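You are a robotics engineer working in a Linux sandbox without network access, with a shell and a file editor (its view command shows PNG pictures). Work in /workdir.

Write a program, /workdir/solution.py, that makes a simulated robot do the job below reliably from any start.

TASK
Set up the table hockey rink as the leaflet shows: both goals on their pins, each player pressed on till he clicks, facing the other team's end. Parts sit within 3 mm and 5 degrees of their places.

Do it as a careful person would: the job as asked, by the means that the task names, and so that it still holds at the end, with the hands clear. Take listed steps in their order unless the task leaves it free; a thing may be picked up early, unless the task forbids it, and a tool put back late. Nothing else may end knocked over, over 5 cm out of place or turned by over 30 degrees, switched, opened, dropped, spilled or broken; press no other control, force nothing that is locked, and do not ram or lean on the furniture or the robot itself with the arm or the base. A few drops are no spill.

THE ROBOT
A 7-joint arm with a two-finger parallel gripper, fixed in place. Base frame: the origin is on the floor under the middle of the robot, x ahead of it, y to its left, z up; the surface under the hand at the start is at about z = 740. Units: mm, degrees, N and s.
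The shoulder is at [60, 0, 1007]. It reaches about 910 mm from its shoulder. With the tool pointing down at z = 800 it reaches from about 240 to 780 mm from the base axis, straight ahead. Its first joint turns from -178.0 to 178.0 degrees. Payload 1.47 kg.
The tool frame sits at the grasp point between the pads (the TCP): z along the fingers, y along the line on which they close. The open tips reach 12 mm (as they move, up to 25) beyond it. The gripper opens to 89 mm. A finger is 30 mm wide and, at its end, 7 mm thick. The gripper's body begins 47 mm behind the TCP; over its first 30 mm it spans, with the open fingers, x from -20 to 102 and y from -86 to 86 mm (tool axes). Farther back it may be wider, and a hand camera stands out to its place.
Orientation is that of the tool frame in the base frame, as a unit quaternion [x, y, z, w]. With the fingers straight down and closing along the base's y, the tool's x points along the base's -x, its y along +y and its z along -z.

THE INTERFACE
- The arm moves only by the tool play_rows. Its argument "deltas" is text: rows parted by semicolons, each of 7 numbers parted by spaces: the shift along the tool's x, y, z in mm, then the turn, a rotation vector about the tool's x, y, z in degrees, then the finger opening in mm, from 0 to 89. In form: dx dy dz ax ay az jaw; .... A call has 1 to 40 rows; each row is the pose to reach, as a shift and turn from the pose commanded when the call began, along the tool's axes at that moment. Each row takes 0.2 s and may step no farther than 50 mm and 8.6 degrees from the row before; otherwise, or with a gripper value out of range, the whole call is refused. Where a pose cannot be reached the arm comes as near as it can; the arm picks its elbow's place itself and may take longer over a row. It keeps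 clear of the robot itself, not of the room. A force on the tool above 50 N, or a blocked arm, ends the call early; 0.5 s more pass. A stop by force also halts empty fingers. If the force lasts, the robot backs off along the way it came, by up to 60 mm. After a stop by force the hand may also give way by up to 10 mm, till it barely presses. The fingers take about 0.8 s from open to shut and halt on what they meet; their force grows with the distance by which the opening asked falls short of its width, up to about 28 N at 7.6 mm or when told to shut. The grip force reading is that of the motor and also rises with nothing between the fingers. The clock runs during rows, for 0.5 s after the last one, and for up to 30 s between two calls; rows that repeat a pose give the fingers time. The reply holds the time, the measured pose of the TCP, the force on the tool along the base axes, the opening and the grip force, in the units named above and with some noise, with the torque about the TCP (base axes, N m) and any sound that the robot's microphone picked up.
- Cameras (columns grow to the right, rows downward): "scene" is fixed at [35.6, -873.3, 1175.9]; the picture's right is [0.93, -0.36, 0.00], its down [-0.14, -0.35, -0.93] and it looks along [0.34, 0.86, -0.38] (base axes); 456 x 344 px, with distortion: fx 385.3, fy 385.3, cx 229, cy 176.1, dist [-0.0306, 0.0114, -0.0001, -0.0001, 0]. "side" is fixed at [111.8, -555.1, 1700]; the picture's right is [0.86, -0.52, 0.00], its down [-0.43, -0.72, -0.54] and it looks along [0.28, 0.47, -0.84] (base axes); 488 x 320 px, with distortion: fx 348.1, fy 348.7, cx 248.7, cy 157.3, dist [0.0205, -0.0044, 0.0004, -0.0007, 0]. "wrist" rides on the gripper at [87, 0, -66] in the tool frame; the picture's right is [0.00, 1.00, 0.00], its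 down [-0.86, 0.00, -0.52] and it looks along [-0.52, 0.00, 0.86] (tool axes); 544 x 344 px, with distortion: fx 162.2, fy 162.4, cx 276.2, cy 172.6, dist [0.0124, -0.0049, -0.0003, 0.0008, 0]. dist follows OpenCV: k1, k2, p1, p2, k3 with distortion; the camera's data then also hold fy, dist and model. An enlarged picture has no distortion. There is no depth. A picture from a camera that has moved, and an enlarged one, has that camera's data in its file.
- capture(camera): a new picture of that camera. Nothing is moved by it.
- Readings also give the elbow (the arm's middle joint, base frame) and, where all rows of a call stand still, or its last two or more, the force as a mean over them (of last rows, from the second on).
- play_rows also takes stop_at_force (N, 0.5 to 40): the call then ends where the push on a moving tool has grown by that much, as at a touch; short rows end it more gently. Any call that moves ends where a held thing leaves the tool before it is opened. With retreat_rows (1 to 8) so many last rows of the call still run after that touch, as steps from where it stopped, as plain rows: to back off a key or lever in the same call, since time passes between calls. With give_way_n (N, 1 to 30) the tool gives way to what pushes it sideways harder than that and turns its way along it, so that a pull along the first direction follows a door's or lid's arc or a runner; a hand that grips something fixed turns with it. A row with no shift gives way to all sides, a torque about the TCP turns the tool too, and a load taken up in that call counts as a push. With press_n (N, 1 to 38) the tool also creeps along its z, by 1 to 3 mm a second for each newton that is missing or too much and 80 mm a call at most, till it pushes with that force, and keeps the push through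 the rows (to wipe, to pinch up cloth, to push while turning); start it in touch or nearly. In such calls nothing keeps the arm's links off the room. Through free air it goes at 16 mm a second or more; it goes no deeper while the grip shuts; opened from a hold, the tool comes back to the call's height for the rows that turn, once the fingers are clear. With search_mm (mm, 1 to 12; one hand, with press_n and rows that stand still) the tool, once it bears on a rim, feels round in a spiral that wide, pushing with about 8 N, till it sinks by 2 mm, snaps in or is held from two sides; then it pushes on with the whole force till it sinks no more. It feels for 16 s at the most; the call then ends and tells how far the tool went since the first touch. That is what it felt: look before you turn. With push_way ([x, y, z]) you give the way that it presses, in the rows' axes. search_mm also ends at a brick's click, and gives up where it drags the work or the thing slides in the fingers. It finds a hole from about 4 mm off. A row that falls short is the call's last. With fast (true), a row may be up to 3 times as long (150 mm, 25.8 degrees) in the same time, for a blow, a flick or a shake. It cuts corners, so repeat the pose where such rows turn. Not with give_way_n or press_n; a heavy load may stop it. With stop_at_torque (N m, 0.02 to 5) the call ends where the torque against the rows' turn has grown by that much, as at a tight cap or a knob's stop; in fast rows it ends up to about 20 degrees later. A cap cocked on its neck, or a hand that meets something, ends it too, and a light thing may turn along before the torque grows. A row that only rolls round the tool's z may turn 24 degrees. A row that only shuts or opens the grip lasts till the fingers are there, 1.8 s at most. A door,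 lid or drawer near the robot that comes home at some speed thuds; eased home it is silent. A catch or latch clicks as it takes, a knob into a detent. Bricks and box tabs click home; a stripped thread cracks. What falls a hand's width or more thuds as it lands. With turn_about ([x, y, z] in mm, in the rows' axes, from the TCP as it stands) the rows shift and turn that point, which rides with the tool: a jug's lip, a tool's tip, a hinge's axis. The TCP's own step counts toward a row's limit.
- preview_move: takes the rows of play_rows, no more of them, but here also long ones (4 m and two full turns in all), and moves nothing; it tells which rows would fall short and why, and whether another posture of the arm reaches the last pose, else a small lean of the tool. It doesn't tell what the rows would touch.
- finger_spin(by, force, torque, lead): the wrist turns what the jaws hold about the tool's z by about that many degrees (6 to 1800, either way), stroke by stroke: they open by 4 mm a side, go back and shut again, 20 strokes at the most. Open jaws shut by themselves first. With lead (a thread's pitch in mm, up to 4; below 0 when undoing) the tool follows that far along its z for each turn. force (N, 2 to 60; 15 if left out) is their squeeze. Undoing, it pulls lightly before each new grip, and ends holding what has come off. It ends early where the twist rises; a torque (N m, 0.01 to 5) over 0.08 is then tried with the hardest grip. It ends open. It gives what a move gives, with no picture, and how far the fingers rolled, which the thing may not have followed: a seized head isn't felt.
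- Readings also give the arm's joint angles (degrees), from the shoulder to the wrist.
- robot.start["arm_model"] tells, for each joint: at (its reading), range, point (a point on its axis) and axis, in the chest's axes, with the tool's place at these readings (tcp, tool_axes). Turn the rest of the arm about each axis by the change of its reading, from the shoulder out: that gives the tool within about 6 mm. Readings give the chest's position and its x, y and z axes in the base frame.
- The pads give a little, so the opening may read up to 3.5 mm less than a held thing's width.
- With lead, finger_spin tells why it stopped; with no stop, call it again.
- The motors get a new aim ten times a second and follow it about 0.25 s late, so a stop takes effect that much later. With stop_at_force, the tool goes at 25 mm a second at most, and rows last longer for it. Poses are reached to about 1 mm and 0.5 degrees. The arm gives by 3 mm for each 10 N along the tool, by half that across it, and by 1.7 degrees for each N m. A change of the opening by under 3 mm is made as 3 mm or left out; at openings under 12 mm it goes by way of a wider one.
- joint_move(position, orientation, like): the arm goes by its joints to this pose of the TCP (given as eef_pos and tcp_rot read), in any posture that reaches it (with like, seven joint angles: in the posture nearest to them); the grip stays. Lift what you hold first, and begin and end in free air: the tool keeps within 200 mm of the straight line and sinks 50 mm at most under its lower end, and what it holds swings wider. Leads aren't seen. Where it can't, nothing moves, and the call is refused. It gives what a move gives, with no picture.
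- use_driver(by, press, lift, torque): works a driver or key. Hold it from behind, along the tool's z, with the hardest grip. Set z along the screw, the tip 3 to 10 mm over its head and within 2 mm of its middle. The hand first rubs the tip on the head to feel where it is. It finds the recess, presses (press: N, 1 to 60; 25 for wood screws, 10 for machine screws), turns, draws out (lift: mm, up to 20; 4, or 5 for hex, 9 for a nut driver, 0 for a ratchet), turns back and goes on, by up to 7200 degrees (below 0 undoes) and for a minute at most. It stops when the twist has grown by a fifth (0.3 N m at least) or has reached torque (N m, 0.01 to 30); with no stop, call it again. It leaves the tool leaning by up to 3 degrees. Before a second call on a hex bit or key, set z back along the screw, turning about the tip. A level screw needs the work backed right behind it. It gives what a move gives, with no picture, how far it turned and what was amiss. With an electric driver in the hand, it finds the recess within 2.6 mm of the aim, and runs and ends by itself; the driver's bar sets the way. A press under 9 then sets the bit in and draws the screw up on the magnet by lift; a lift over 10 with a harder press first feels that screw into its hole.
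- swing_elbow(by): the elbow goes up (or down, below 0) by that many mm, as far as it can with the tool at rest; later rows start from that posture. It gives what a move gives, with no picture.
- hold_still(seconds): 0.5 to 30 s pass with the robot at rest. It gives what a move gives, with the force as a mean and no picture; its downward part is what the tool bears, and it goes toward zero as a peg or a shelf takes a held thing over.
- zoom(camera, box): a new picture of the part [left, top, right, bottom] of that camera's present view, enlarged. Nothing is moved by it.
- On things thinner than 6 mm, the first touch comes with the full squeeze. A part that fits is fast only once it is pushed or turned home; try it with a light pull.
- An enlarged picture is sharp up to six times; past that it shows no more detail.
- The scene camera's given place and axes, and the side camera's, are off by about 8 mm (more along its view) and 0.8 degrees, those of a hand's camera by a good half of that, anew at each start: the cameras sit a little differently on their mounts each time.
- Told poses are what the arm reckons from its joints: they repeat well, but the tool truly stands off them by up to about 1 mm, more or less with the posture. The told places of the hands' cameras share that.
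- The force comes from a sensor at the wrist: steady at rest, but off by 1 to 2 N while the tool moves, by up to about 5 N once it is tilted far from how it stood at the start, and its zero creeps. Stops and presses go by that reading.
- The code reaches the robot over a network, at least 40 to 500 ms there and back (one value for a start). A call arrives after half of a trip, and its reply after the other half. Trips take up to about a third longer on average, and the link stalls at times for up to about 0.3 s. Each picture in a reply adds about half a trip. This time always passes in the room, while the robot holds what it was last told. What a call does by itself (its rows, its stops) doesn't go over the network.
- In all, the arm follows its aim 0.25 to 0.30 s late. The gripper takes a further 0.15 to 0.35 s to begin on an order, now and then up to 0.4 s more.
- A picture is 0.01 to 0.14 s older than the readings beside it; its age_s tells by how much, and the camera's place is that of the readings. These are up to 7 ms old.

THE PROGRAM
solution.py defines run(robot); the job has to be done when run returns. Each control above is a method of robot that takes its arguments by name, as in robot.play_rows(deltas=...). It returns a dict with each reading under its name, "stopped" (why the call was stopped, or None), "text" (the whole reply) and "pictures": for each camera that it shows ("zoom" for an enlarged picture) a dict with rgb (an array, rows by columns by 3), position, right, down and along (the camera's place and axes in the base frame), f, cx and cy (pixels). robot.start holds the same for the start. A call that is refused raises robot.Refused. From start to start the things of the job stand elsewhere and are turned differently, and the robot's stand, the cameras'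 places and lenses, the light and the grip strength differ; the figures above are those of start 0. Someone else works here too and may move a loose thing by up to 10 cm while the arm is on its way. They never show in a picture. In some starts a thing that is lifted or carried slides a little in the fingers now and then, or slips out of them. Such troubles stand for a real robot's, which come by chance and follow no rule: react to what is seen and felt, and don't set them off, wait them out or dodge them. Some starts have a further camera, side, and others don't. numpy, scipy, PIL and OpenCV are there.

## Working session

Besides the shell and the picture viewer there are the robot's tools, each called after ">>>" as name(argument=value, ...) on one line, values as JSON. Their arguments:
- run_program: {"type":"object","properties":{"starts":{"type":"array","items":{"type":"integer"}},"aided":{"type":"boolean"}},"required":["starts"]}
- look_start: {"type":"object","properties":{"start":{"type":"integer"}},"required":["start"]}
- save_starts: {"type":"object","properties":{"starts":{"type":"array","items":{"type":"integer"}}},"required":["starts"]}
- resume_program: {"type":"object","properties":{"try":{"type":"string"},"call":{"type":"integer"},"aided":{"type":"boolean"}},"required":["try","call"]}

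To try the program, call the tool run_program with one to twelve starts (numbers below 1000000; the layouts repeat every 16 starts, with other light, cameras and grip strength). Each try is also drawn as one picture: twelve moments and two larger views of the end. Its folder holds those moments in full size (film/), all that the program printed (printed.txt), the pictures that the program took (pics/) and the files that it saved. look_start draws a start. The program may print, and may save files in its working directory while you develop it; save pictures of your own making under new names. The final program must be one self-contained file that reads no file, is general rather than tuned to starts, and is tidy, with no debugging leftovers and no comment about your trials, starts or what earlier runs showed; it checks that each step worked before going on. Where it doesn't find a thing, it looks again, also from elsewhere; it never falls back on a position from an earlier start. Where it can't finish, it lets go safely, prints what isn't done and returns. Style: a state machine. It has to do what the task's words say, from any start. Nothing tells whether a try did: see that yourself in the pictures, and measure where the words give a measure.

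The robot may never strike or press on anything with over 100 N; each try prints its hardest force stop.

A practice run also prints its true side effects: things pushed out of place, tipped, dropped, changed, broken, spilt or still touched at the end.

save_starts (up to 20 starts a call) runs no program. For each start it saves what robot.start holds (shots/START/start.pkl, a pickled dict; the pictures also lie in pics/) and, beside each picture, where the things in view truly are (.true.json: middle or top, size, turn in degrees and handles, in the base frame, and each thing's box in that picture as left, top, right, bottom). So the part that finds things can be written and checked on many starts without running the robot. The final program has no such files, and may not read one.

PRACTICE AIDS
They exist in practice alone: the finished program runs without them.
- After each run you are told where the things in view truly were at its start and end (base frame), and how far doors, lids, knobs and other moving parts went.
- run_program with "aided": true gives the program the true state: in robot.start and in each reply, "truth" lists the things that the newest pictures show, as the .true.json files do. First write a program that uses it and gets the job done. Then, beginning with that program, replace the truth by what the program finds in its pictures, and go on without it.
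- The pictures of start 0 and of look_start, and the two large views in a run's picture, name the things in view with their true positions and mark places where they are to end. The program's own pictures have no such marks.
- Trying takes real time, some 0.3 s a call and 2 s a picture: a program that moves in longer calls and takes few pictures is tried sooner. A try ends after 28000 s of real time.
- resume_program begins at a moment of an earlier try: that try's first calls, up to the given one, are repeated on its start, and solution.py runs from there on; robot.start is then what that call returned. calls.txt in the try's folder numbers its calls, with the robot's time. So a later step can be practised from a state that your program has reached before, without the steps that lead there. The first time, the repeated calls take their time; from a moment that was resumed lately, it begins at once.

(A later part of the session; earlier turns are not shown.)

View /workdir/v/a.png

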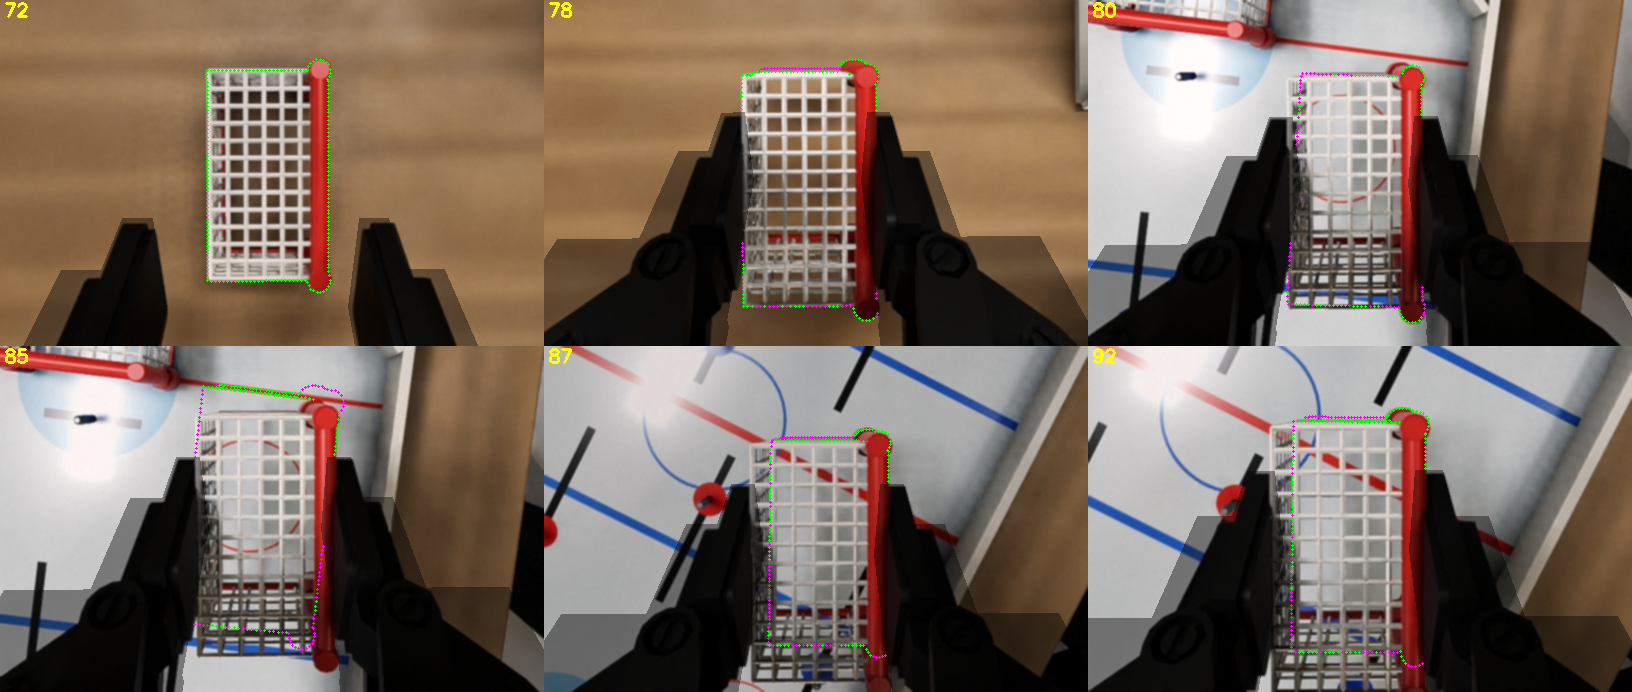

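```bash
cd /workdir && wc -l src/* && cat src/00_head* src/10_geometry* src/20_shapes* src/25_kit*
```

```text
   12 src/00_head.py
   69 src/10_geometry.py
  128 src/20_shapes.py
  113 src/25_kit.py
  180 src/30_view.py
  116 src/35_search.py
  193 src/40_arm.py
  134 src/45_eye.py
  124 src/50_world.py
  203 src/60_plan.py
  444 src/70_job.py
 1716 total
"""Sets up a table hockey rink: goals, goalies, red skaters, blue skaters, in the leaflet's order."""

import copy
import itertools
from dataclasses import dataclass
from functools import partial

import cv2
import numpy as np
from scipy.spatial import ConvexHull, cKDTree
from scipy.spatial.transform import Rotation

# ---------------------------------------------------------------- rigid transforms

EX, EY, EZ = np.eye(3)


def unit(v):
    v = np.asarray(v, float)
    return v / np.linalg.norm(v)


def wrap(angle):
    return (angle + 180.0) % 360.0 - 180.0


def heading(v):
    return np.degrees(np.arctan2(v[1], v[0]))


def angle_between(a, b):
    return np.degrees(np.arccos(np.clip(unit(a) @ unit(b), -1.0, 1.0)))


def shift(*offset):
    pose = np.eye(4)
    pose[:3, 3] = np.hstack(offset)
    return pose


def turn(axis, degrees=1.0):
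    pose = np.eye(4)
    pose[:3, :3] = Rotation.from_rotvec(np.radians(degrees) * np.asarray(axis, float)).as_matrix()
    return pose


def from_steps(steps):
    """Pose from a shift in mm and a rotation vector in degrees."""
    return shift(steps[:3]) @ turn(steps[3:6])


def to_steps(pose):
    return np.r_[pose[:3, 3], Rotation.from_matrix(pose[:3, :3]).as_rotvec(degrees=True)]


def inverse(pose):
    result = np.eye(4)
    result[:3, :3] = pose[:3, :3].T
    result[:3, 3] = -pose[:3, :3].T @ pose[:3, 3]
    return result


def apply(pose, points):
    return np.asarray(points, float) @ pose[:3, :3].T + pose[:3, 3]


def at(pose, position):
    """The same orientation at another position."""
    result = pose.copy()
    result[:3, 3] = position
    return result


def raised(pose, by):
    return shift(0, 0, by) @ pose


def ramp(value, zero, one):
    return np.clip((value - zero) / (one - zero), 0.0, 1.0)


# ---------------------------------------------------------------- shapes

RED, BLUE, BLACK, WHITE, STICK, CREASE, SKIN, NET, HIDDEN, BACKGROUND = range(10)


def block(centre, size, pitch=0.0, bevel=0.0):
    """Corners of a box with bevelled edges that leans forward by pitch."""
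    signs = np.array(list(itertools.product((-1, 1), repeat=3)))
    half = np.asarray(size, float) / 2
    corners = np.vstack([signs * (half - bevel * (1 - axis)) for axis in np.eye(3)]) if bevel else signs * half
    return apply(shift(centre) @ turn(EY, pitch), corners)


def rod(start, end, radius, sides=12):
    start, end = np.asarray(start, float), np.asarray(end, float)
    along = unit(end - start)
    first = unit(np.cross(along, EY if abs(along[1]) < 0.9 else EX))
    angles = 2 * np.pi * (np.arange(sides) + 0.5) / sides
    ring = radius * (np.outer(np.cos(angles), first) + np.outer(np.sin(angles), np.cross(along, first)))
    return np.vstack([start + ring, end + ring])


def ball(centre, radius, count=90):
    k = np.arange(count) + 0.5
    height, angle = 1 - 2 * k / count, np.pi * (1 + 5 ** 0.5) * k
    across = np.sqrt(1 - height ** 2)
    return centre + radius * np.column_stack([across * np.cos(angle), across * np.sin(angle), height])


def segment(start, end, spacing=6.0):
    return np.linspace(start, end, int(np.linalg.norm(np.subtract(end, start)) / spacing) + 2)


class Shape:
    """A rigid thing made of coloured convex solids, each given as (colour, corners)."""

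    def __init__(self, solids):
        self.solids = solids
        self.colours = np.array([colour for colour, _ in solids])
        self.corners = np.vstack([corners for _, corners in solids])
        self.first_corner = np.cumsum([0] + [len(corners) for _, corners in solids[:-1]])
        self.centres = np.array([corners.mean(0) for _, corners in solids])
        self.box = np.array([self.corners.min(0), self.corners.max(0)])
        self.middle = self.box.mean(0)
        planes = [np.unique(ConvexHull(corners).equations.round(5), axis=0) for _, corners in solids]
        self.planes = np.vstack(planes).astype(np.float32)
        self.first_plane = np.cumsum([0] + [len(p) for p in planes[:-1]])

    def filling(self, spacing):
        """Points of a grid that lie in the shape or just on it."""
        axes = [np.linspace(low, high, int((high - low) / spacing) + 2) for low, high in self.box.T]
        grid = np.stack(np.meshgrid(*axes), -1).reshape(-1, 3).astype(np.float32)
        outside = np.maximum.reduceat(grid @ self.planes[:, :3].T + self.planes[:, 3], self.first_plane, axis=1)
        return grid[outside.min(1) < 0.35 * spacing]

    def depths(self, eye, targets):
        """Where each ray from eye (0) through a target (1) enters each solid; inf if it misses."""
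        slope = (targets - eye).astype(np.float32) @ self.planes[:, :3].T
        crossing = -(self.planes[:, :3] @ eye.astype(np.float32) + self.planes[:, 3]) / (slope + 1e-9)
        enter = np.maximum.reduceat(np.where(slope < 0, crossing, -np.inf), self.first_plane, axis=1)
        leave = np.minimum.reduceat(np.where(slope >= 0, crossing, np.inf), self.first_plane, axis=1)
        return np.where((enter < leave) & (leave > 0), enter, np.inf)

    def edges(self, in_camera, spacing=1.2):
        """Visible outline points, a step outward from each, and the colours inside and outside."""
        eye = inverse(in_camera)[:3, 3]
        points, outward, owner = [], [], []
        for index, (_, corners) in enumerate(self.solids):
            seen = apply(in_camera, corners)
            if seen[:, 2].min() < 5:
                return np.zeros((0, 3)), np.zeros((0, 3)), np.zeros(0, int), np.zeros(0, int)
            flat = seen[:, :2] / seen[:, 2:] * seen[:, 2].mean()
            hull = cv2.convexHull(flat.astype(np.float32), returnPoints=False)[:, 0]
            following = np.roll(hull, -1)
            lengths = np.linalg.norm(flat[following] - flat[hull], axis=1)
            ends = np.cumsum(lengths)
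            marks = np.arange(spacing / 2, ends[-1], spacing)
            side = np.searchsorted(ends, marks)
            a, b = corners[hull[side]], corners[following[side]]
            normal = np.cross(b - a, a - eye)
            points.append(b + (a - b) * ((ends[side] - marks) / lengths[side])[:, None])
            outward.append(normal / np.linalg.norm(normal, axis=1, keepdims=True))
            owner.append(np.full(len(marks), index))
        points, outward, owner = np.vstack(points), np.vstack(outward), np.concatenate(owner)
        inside = self.depths(eye, points - 0.15 * outward)
        keep = (inside.argmin(1) == owner) & np.isfinite(inside.min(1))
        points, outward, inner = points[keep], outward[keep], self.colours[owner[keep]]
        outside = self.depths(eye, points + 0.6 * outward)
        outer = np.where(np.isfinite(outside.min(1)), self.colours[outside.argmin(1)], BACKGROUND)
        keep = (inner != outer) & (inner != HIDDEN) & (outer != HIDDEN)
        return points[keep], outward[keep], inner[keep], outer[keep]


class Markings:
    """Flat convex patches (colour, outline) in the plane z = 0; later ones cover earlier ones."""

    def __init__(self, patches, spacing=2.5):
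        self.patches = patches
        self.middle = np.zeros(3)
        points, outward, colours = [], [], []
        for index, (colour, outline) in enumerate(patches):
            covers = [other.astype(np.float32) for _, other in patches[index + 1:]]
            for a, b in zip(outline, np.roll(outline, -1, axis=0)):
                count = max(1, round(np.linalg.norm(b - a) / spacing))
                for point in a + np.outer((np.arange(count) + 0.5) / count, b - a):
                    if all(cv2.pointPolygonTest(cover, tuple(point), True) < -2 for cover in covers):
                        points.append(np.r_[point, 0])
                        outward.append(unit([b[1] - a[1], a[0] - b[0], 0]))
                        colours.append(colour)
        self.points, self.outward, self.colours = np.array(points), np.array(outward), np.array(colours)

    def edges(self, in_camera):
        keep = apply(in_camera, self.points)[:, 2] > 20
        along = np.cross(EZ, self.outward[keep])
        normal = np.cross(along, inverse(in_camera)[:3, 3] - self.points[keep])
        normal /= np.linalg.norm(normal, axis=1, keepdims=True)
        return self.points[keep], normal, self.colours[keep], np.full(keep.sum(), BACKGROUND)


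def disc(x, y, radius, sides=24):
    angles = 2 * np.pi * np.arange(sides) / sides
    return np.column_stack([x + radius * np.cos(angles), y + radius * np.sin(angles)])


def strip(x0, x1, y0, y1):
    return np.array([(x0, y0), (x1, y0), (x1, y1), (x0, y1)], float)


# ---------------------------------------------------------------- the kit (mm; x is the way a part faces)

ICE_HEIGHT, BOARD_HEIGHT, PIN_HEIGHT = 34.3, 19.7, 15.0
RINK_HALF, ICE_HALF, CORNER_CUT = np.array([240.0, 135.0]), np.array([235.0, 130.0]), 30.0
GOAL_LINE, POST_SPREAD, GOALIE_LINE = 180.0, 32.0, 158.0
RED_SKATER_PINS = ((85.0, 98.0), (-85.0, 50.0), (-35.0, -15.0))
RED_SKATER_GROOVES = ((0.0, 190.0), (-150.0, -30.0), (-90.0, -12.0))
RED_PINS = RED_SKATER_PINS + ((-GOALIE_LINE, 0.0),)
SIDES = ((1, RED), (-1, BLUE))
PLAYER_HEIGHT = 63.0
LEAFLET_WIDTH, LEAFLET_LENGTH, LEAFLET_LEAN = 420.0, 297.0, 27.0


def rink_markings():
    """The print on the ice; red defends the end at negative x."""
    lines, tops = [(RED, strip(-2, 2, -120, 120))], []
    for side, team in SIDES:
        lines += [(CREASE, side * disc(-177.5, 0, 37, 48)), (BLUE, side * strip(60, 64, -120, 120)),
                  (RED, side * strip(-GOAL_LINE - 1.15, -GOAL_LINE + 1.15, -120, 120))]
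        tops.append((BLACK, side * strip(-GOALIE_LINE - 1.9, -GOALIE_LINE + 1.9, -22, 22)))
        for (_, y), (x0, x1) in zip(RED_SKATER_PINS, RED_SKATER_GROOVES):
            tops.append((BLACK, side * strip(x0, x1, y - 1.9, y + 1.9)))
        tops += [(team, side * disc(x, y, 8)) for x, y in RED_PINS]
        tops += [(BLACK, side * disc(-GOAL_LINE, y, 5.1, 12)) for y in (POST_SPREAD, -POST_SPREAD)]
    return Markings(lines + tops)


def rink_handles():
    return [(team, rod((-side * 241, side * y, -17), (-side * 291, side * y, -17), 6.5))
            for side, team in SIDES for y in (98, 50, 0, -50)]


def rink_obstacles():
    """Points on the boards, the handles and the pins."""
    points = []
    for x, y in itertools.product((-1, 1), repeat=2):
        sign = np.array([x, y])
        for a, b in ((RINK_HALF * (0, 1), RINK_HALF), (RINK_HALF * (1, 0), RINK_HALF)):
            points += [segment((*sign * a, z), (*sign * b, z)) for z in (BOARD_HEIGHT, 6, -8, -22)]
        rim = (ICE_HALF * (0, 1), ICE_HALF - (CORNER_CUT, 0), ICE_HALF - (0, CORNER_CUT), ICE_HALF * (1, 0))
        for a, b in zip(rim, rim[1:]):
            points += [segment((*sign * a, z), (*sign * b, z)) for z in (BOARD_HEIGHT, 7)]
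    for _, corners in rink_handles():
        points += [segment(a, b) for a, b in zip(corners[:12:2], corners[12::2])]
    for (side, _), (x, y) in itertools.product(SIDES, RED_PINS + ((-GOAL_LINE, POST_SPREAD), (-GOAL_LINE, -POST_SPREAD))):
        points += [np.c_[side * disc(x, y, radius, 4), np.full(4, z)] for radius, z in ((5, 2), (2, 8), (2, PIN_HEIGHT))]
    return np.vstack(points)


def player_shape(team, goalie):
    solids = [(BLACK, rod((0, 0, 0), (0, 0, 3.7), 10.8, 20)), (BLACK, rod((0, 0, 3), (0, 0, 18), 6.1)),
              (BLACK, block((0, 0, 22.6), (12.2, 17.4, 11.1), bevel=1.7)),
              (team, block((-0.2, 0, 38.7), (12.9, 19.2, 21.2), bevel=2.2)),
              (WHITE, block((-0.2, 0, 32.3), (14.7, 20.8, 3), bevel=0.8)),
              (WHITE if goalie else team, ball((0.1, 0, 56.6), 6.5)), (SKIN, ball((1.9, 0, 54.7), 6.1, 40))]
    for shoulder, elbow, wrist in (((0, -9.5, 45.9), (5.6, -9.6, 38.6), (11, -3, 29.7)),
                                   ((0, 9.6, 45.8), (5.5, 9.7, 37.9), (11.1, 3.3, 35.7))):
        solids += [(team, rod(shoulder, elbow, 2.9, 8)), (team, rod(elbow, wrist, 2.9, 8))]
    if goalie:
        solids += [(WHITE, block((8.9, y, 14.8), (5.9, 8.9, 21.4), bevel=1.2)) for y in (-5.1, 5.1)]
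        solids += [(STICK, rod((11.1, 4, 38.5), (16.6, -7.6, 5.9), 1.3, 6)),
                   (STICK, block((16.9, 1.4, 4.5), (2.2, 20.8, 6.3)))]
    else:
        for y in (-5.4, 5.4):
            solids += [(team, rod((0, y, 3), (0, y, 18), 3.6, 10)), (WHITE, rod((0, y, 9.4), (0, y, 11.5), 4, 10))]
        solids += [(STICK, rod((11, 4, 38.6), (24.5, -8.2, 2.7), 1.3, 6)),
                   (STICK, block((24, -0.9, 3.5), (2.2, 15.8, 4.5)))]
    return Shape(solids)


def goal_shape():
    solids = [(RED, rod((0, -POST_SPREAD, 41.4), (0, POST_SPREAD, 41.4), 3.1)),
              (RED, block((-34, 0, 1.6), (2.8, 66, 3))),
              (NET, block((-17.1, 0, 41.8), (34.2, 64.6, 1.2))), (NET, block((-33.6, 0, 22.7), (1.2, 64.6, 39.4)))]
    for y in (-POST_SPREAD, POST_SPREAD):
        solids += [(RED, rod((0, y, 10), (0, y, 44), 3.5)), (RED, rod((0, y, 0.3), (0, y, 14.4), 5)),
                   (RED, block((-17, y, 1.6), (34, 2.8, 3))), (NET, block((-17.1, 0.99 * y, 22.7), (34.2, 1.2, 39.4)))]
    return Shape(solids)


class Kind:
    """A sort of part, with the ways it can lie, where it is held, and where the TCP is to seat it."""

    def __init__(self, name, colour, shape, attitudes, waist, crown):
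        self.name, self.colour, self.shape, self.attitudes = name, colour, shape, attitudes
        self.waist, self.crown = np.array(waist, float), np.array(crown, float)
        self.is_goal = name == "goal"
        self.filling = shape.filling(4.5)


def make_kinds():
    player_attitudes = [np.eye(4)] + [turn(EY, 90) @ turn(EZ, roll) for roll in range(0, 360, 45)]
    goal_attitudes = [turn(EY, a) for a in (0, 90, 180, 270)] + [turn(EX, a) for a in (90, 270)]
    kinds = [Kind("goal", RED, goal_shape(), goal_attitudes, (-19, 0, 32), (-20, 0, 42))]
    for (team, colour), role in itertools.product((("red", RED), ("blue", BLUE)), ("goalie", "skater")):
        shape = player_shape(colour, role == "goalie")
        kinds.append(Kind(f"{team} {role}", colour, shape, player_attitudes, (2, 0, 45), (2, 0, 55)))
    return {kind.name: kind for kind in kinds}


def leaflet_steps():
    """The leaflet's steps in order, each a list of (kind, pose on the rink)."""
    ends = {"red": np.eye(4), "blue": turn(EZ, 180)}
    steps = [[(KINDS["goal"], end @ shift(-GOAL_LINE, 0, 0)) for end in ends.values()],
             [(KINDS[f"{team} goalie"], end @ shift(-GOALIE_LINE, 0, 0)) for team, end in ends.items()]]
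    return steps + [[(KINDS[f"{team} skater"], end @ shift(x, y, 0)) for x, y in RED_SKATER_PINS]
                    for team, end in ends.items()]


KINDS = make_kinds()
MARKINGS = rink_markings()
HANDLES = rink_handles()
RINK_OBSTACLES = rink_obstacles()
```

```bash
cd /workdir && cat src/30_view* src/35_search*
```

```text
# ---------------------------------------------------------------- pictures

class View:
    """An undistorted picture of the hand camera, with a map of how well each pixel fits each colour."""

    def __init__(self, picture, mount, balance=1.0):
        self.told = camera_pose(picture)
        self.pose = self.told @ mount
        self.focal = float(picture["f"])
        self.centre = np.array([picture["cx"], picture["cy"]], float)
        self.rgb = cv2.GaussianBlur((picture["rgb"] * np.float32(balance)).astype(np.float32), (0, 0), 0.8)
        self.size = np.array(self.rgb.shape[1::-1])
        self.free = np.ones(self.rgb.shape[:2], np.float32)
        self.maps = colour_maps(self.rgb)

    def cover(self, corners, margin=0.0):
        """Mask of the pixels that a convex solid, grown by the margin, covers."""
        seen = apply(inverse(self.pose), corners)
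        front, back = seen[seen[:, 2] > 5], seen[seen[:, 2] <= 5]
        mask = np.zeros(self.free.shape, np.uint8)
        if len(front):
            a, b = np.repeat(front, len(back), 0), np.tile(back, (len(front), 1))
            cut = a + (b - a) * (a[:, 2:] - 5) / (a[:, 2:] - b[:, 2:])
            outline = cv2.convexHull(np.clip(self.pixels(np.r_[front, cut]), -3e4, 3e4).round().astype(np.int32))
            cv2.fillConvexPoly(mask, outline, 1)
            cv2.polylines(mask, [outline], True, 1, int(min(2 * margin * self.focal / front[:, 2].mean(), 99)) + 1)
        return mask > 0

    def blank(self, corners, margin=0.0):
        self.free[self.cover(corners, margin)] = 0

    def fork(self):
        """The same view, to blank other things in."""
        other = copy.copy(self)
        other.free = self.free.copy()
        return other

    def steepness(self, point):
        return 90 - angle_between(self.pose[:3, 3] - point, EZ)

    def pixels(self, in_camera):
        return self.centre + self.focal * in_camera[..., :2] / np.maximum(in_camera[..., 2:], 1e-3)

    def project(self, points):
        return self.pixels(apply(inverse(self.pose), points))

    def on_level(self, pixels, z):
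        """The points at height z that these pixels show."""
        flat = (np.asarray(pixels, float) - self.centre) / self.focal
        rays = np.concatenate([flat, np.ones(flat.shape[:-1] + (1,))], -1) @ self.pose[:3, :3].T
        return self.pose[:3, 3] + rays * ((z - self.pose[2, 3]) / rays[..., 2:])

    def sample(self, image, pixels):
        pixels = np.clip(pixels, -9, 9999).astype(np.float32)
        return cv2.remap(image, pixels[..., 0], pixels[..., 1], cv2.INTER_LINEAR)


def camera_pose(picture):
    pose = shift(picture["position"])
    axes = np.column_stack([picture["right"], picture["down"], picture["along"]])
    pose[:3, :3] = Rotation.from_matrix(axes).as_matrix()
    return pose


def colour_maps(rgb):
    r, g, b = np.moveaxis(rgb, -1, 0)
    most, least = rgb.max(-1), rgb.min(-1)
    light = max(float(np.percentile(most, 60)), 60.0)
    maps = np.zeros((BACKGROUND + 1,) + r.shape, np.float32)
    maps[RED] = ramp((r - np.maximum(g, b)) / (r + 25), 0.33, 0.55)
    maps[BLUE] = ramp((b - np.maximum(r, g)) / (b + 25), 0.25, 0.42)
    maps[BLACK] = ramp(most / light, 0.6, 0.3) * ramp((most - least) / light, 0.2, 0.08)
    maps[WHITE] = ramp(least / light, 0.45, 0.85) * ramp(least / (most + 1), 0.55, 0.75)
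    maps[STICK] = ((ramp((g - b) / light, 0.25, 0.6) + ramp((g - b) / (g + 25), 0.08, 0.26)) / 2
                   * ramp((r - g) / (r + 25), 0.36, 0.26))
    maps[CREASE] = ramp((g - r) / (g + 25), 0.07, 0.2) * ramp((b - g) / (b + 25), 0.36, 0.26) * ramp(b - g, 0, 10)
    maps[NET] = maps[WHITE]
    return maps


@dataclass
class Edges:
    """Outline points of a model and the lines in a picture on which they were found."""
    view: View
    points: np.ndarray
    normals: np.ndarray
    targets: np.ndarray
    weights: np.ndarray
    mm_per_pixel: np.ndarray
    colours: np.ndarray

    def misses(self, in_camera):
        pixels = self.view.pixels(apply(in_camera, self.points))
        return ((pixels * self.normals).sum(1) - self.targets) * self.mm_per_pixel


def find_edges(view, model, pose, reach):
    """Searches up to reach mm across the model's outline for the change of colour that belongs there."""
    in_camera = inverse(view.pose) @ pose
    points, outward, inner, outer = model.edges(in_camera)
    seen = apply(in_camera, points)
    pixels = view.pixels(seen)
    keep = np.all((pixels > 3) & (pixels < view.size - 4), axis=1)
    keep[keep] = view.free[pixels[keep, 1].astype(int), pixels[keep, 0].astype(int)] > 0
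    if keep.sum() < 8:
        return None
    points, outward, inner, outer, seen, pixels = (v[keep] for v in (points, outward, inner, outer, seen, pixels))
    along = view.pixels(apply(in_camera, points + 0.1 * np.cross(outward, points - inverse(in_camera)[:3, 3])
                              / seen[:, 2:])) - pixels
    normals = np.column_stack([along[:, 1], -along[:, 0]]) / np.linalg.norm(along, axis=1, keepdims=True)
    across = ((view.pixels(apply(in_camera, points + 0.1 * outward)) - pixels) * normals).sum(1)
    normals *= np.sign(across)[:, None]
    mm_per_pixel = 0.1 / np.abs(across)
    step = float(np.clip(0.15 / np.median(mm_per_pixel), 0.5, 1.5))
    span, gap = int(np.ceil(max(reach / np.median(mm_per_pixel), 1.5) / step)), 3
    offsets = step * np.arange(-span - gap, span + gap + 1)
    line = pixels[:, None] + offsets[None, :, None] * normals[:, None]
    rise = np.zeros(line.shape[:2], np.float32)
    for colour in np.unique(np.r_[inner, outer]):
        rise += view.sample(view.maps[colour], line) * ((outer == colour) * 1.0 - (inner == colour))[:, None]
    fitting = np.clip(rise[:, 2 * gap:] - rise[:, :-2 * gap], 0, 1)
    fitting *= view.sample(view.free, line).min(1, keepdims=True) > 0.5 if reach < 1 else 1
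    profile = view.sample(view.rgb, line)
    slope = np.linalg.norm(profile[:, 2:] - profile[:, :-2], axis=2)
    score = (fitting + 0.03) * np.sqrt(slope[:, gap - 1:1 - gap])
    score *= np.exp(-0.5 * (offsets[gap:-gap] / (span * step)) ** 2)
    rows, best = np.arange(len(points)), score.argmax(1)
    around = best[:, None] + gap - 1 + np.arange(-2, 3)
    peak = slope[rows[:, None], around]
    bump = np.maximum(peak - 0.5 * peak.max(1, keepdims=True), 0) + 1e-6
    found = (bump * offsets[around + 1]).sum(1) / bump.sum(1)
    weights = ramp(fitting[rows, best], -0.05, 0.5) * ramp(peak.max(1), 3, 14)
    return Edges(view, points, normals, (pixels * normals).sum(1) + found, weights, mm_per_pixel, inner)


def soften(misses, weights, scale):
    """Weights under which least squares pays little heed to stray edges."""
    return np.sqrt(weights) / (1 + (misses / scale) ** 2)


def solve_step(residuals, count):
    """One Gauss-Newton step from zero."""
    base = residuals(np.zeros(count))
    jacobian = np.column_stack([(residuals(1e-3 * e) - base) / 1e-3 for e in np.eye(count)])
    return np.linalg.lstsq(jacobian, -base, rcond=None)[0]


def moved(pose, steps, pivot):
    """The pose shifted and turned (base axes) about a point of the thing."""
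    centre = apply(pose, pivot)
    return shift(centre) @ from_steps(steps) @ shift(-centre) @ pose


def fit_pose(model, pose, views, reaches, prior):
    """Lays the model's outline on the pictures; prior(pose) gives further residuals.

    Returns the pose and the share of the outline that was found where the pose has it."""
    support = 0.0
    for reach in reaches:
        found = [e for e in (find_edges(view, model, pose, reach) for view in views) if e]
        if not found:
            return pose, 0.0

        def misses(candidate):
            return np.concatenate([e.misses(inverse(e.view.pose) @ candidate) for e in found])

        weights = np.concatenate([e.weights for e in found])
        grain = np.median(np.concatenate([e.mm_per_pixel for e in found]))
        for scale in (1.0, 0.6, 0.4):
            soft = soften(misses(pose), weights, scale * max(reach, 2 * grain))

            def residuals(steps):
                candidate = moved(pose, steps, model.middle)
                return np.r_[soft * misses(candidate), prior(candidate), 0.02 * steps]

            pose = moved(pose, solve_step(residuals, 6), model.middle)
        support = float(np.mean(weights * (np.abs(misses(pose)) < max(0.4, grain))))
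    return pose, support


# ---------------------------------------------------------------- finding parts

class Window:
    """The surroundings of a point in a view, resampled to a grain in mm, to try shapes against."""

    def __init__(self, view, point, radius, grain):
        self.view, self.point = view, np.asarray(point, float)
        self.radius, self.half = int(np.ceil(radius / grain)), int(50 / grain)
        self.anchor = view.project(self.point)
        spread = np.linalg.norm(view.project(self.point + np.eye(3)) - self.anchor, axis=1)
        self.scale = 1 / (grain * spread.max())
        half = self.half + self.radius
        warp = np.c_[self.scale * np.eye(2), half - self.scale * self.anchor]

        def cut(image, blur=0.0):
            image = cv2.GaussianBlur(image, (0, 0), max(0.4, blur / grain) / self.scale)
            return cv2.warpAffine(image, warp, (2 * half + 1, 2 * half + 1))

        white = cut(view.maps[WHITE], 2.0)
        net = ramp(white, 0.03, 0.25) * (1 - 0.4 * ramp(white, 0.85, 1.0))
        merits = {colour: 2 * cut(view.maps[colour]) - 1 for colour in (RED, BLUE, BLACK, WHITE)}
        merits.update({STICK: 2 * cut(view.maps[STICK]) - 0.7, NET: 0.6 * (2 * net - 1)})
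        self.free = cut(view.free)
        self.merits = {colour: (merit * self.free).astype(np.float32) for colour, merit in merits.items()}

    def paint(self, shape, pose):
        in_camera = inverse(self.view.pose) @ pose
        flat = (self.view.pixels(apply(in_camera, shape.corners)) - self.anchor) * self.scale + self.half
        solids = np.split((np.clip(flat, -999, 999) * 8).astype(np.int32), shape.first_corner[1:])
        labels = np.full((2 * self.half + 1,) * 2, BACKGROUND, np.uint8)
        for index in np.argsort(-np.linalg.norm(apply(in_camera, shape.centres), axis=1)):
            cv2.fillConvexPoly(labels, cv2.convexHull(solids[index]), int(shape.colours[index]), shift=3)
        return labels

    def match(self, shape, pose):
        """The best overlap of the shape with its colours, and the pixel where it lies."""
        labels = self.paint(shape, pose)
        colours = [colour for colour in self.merits if colour in shape.colours]
        template = np.stack([labels == colour for colour in colours], -1).astype(np.float32)
        merit = np.stack([self.merits[colour] for colour in colours], -1)
        _, best, _, place = cv2.minMaxLoc(cv2.matchTemplate(merit, template, cv2.TM_CCORR))
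        return best, self.anchor + (np.array(place) - self.radius) / self.scale


def resting_pose(shape, attitude, point, level):
    """The shape in this attitude on the level, its middle over the point."""
    middle, lowest = apply(attitude, shape.middle), apply(attitude, shape.corners)[:, 2].min()
    return shift(point[0] - middle[0], point[1] - middle[1], level - lowest) @ attitude


def is_upright(pose, within=10.0):
    return angle_between(pose[:3, 2], EZ) < within


def resting_prior(shape, level, upright):
    def prior(pose):
        if upright:
            return np.r_[3 * (pose[2, 3] - level), 100 * pose[:2, 2]]
        return np.r_[0.7 * (apply(pose, shape.corners)[:, 2].min() - level + 0.7), 0, 0]
    return prior


@dataclass(eq=False)
class Part:
    kind: Kind
    pose: np.ndarray
    support: float = 0.0
    overlap: float = 0.0

    @property
    def middle(self):
        return apply(self.pose, self.kind.shape.middle)

    @property
    def merit(self):
        return max(self.overlap, 1.0) * (0.2 + self.support) ** 2

    @property
    def trusted(self):
        return self.support > 0.4 and self.overlap > 80


def recognise(view, kinds, point, level, radius, finalists=5):
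    """The part of one of these kinds that best explains the picture within radius of the point."""
    window = Window(view, np.r_[point[:2], level + 15], radius, 1.5)
    guesses = []
    for kind in kinds:
        for attitude in kind.attitudes:
            tries = []
            for yaw in range(0, 360, 15):
                pose = resting_pose(kind.shape, turn(EZ, yaw) @ attitude, point, level)
                overlap, pixel = window.match(kind.shape, pose)
                tries.append((overlap, kind, shift(view.on_level(pixel, level + 15) - window.point) @ pose))
            guesses.append(max(tries, key=lambda guess: guess[0]))
    guesses.sort(key=lambda guess: -guess[0])
    return max((refine(view, kind, pose, level) for _, kind, pose in guesses[:finalists]), key=lambda part: part.merit)


def track(shape, pose, view, prior):
    """Fits a shape that is expected near the pose, with a short and a long reach; the better fit counts."""
    fits = [fit_pose(shape, pose, [view], reaches, prior) for reaches in ((2, 1.5, 1, 0.8), (4, 3, 2, 2, 1.2, 0.8))]
    return max(fits, key=lambda fit: fit[1])


def refine(view, kind, pose, level):
    pose, support = track(kind.shape, pose, view, resting_prior(kind.shape, level, is_upright(pose)))
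    overlap, _ = Window(view, apply(pose, kind.shape.middle), 1, 0.6).match(kind.shape, pose)
    return Part(kind, pose, support, overlap * 0.6 ** 2)


def is_gone(view, part):
    """Whether the picture plainly lacks the part's colour where it should show."""
    window = Window(view, part.middle, 0, 1.0)
    coloured = window.paint(part.kind.shape, part.pose) == part.kind.colour
    seen = window.free[coloured].sum()
    return seen > 0.6 * coloured.sum() and window.merits[part.kind.colour][coloured].sum() < -0.65 * seen
```

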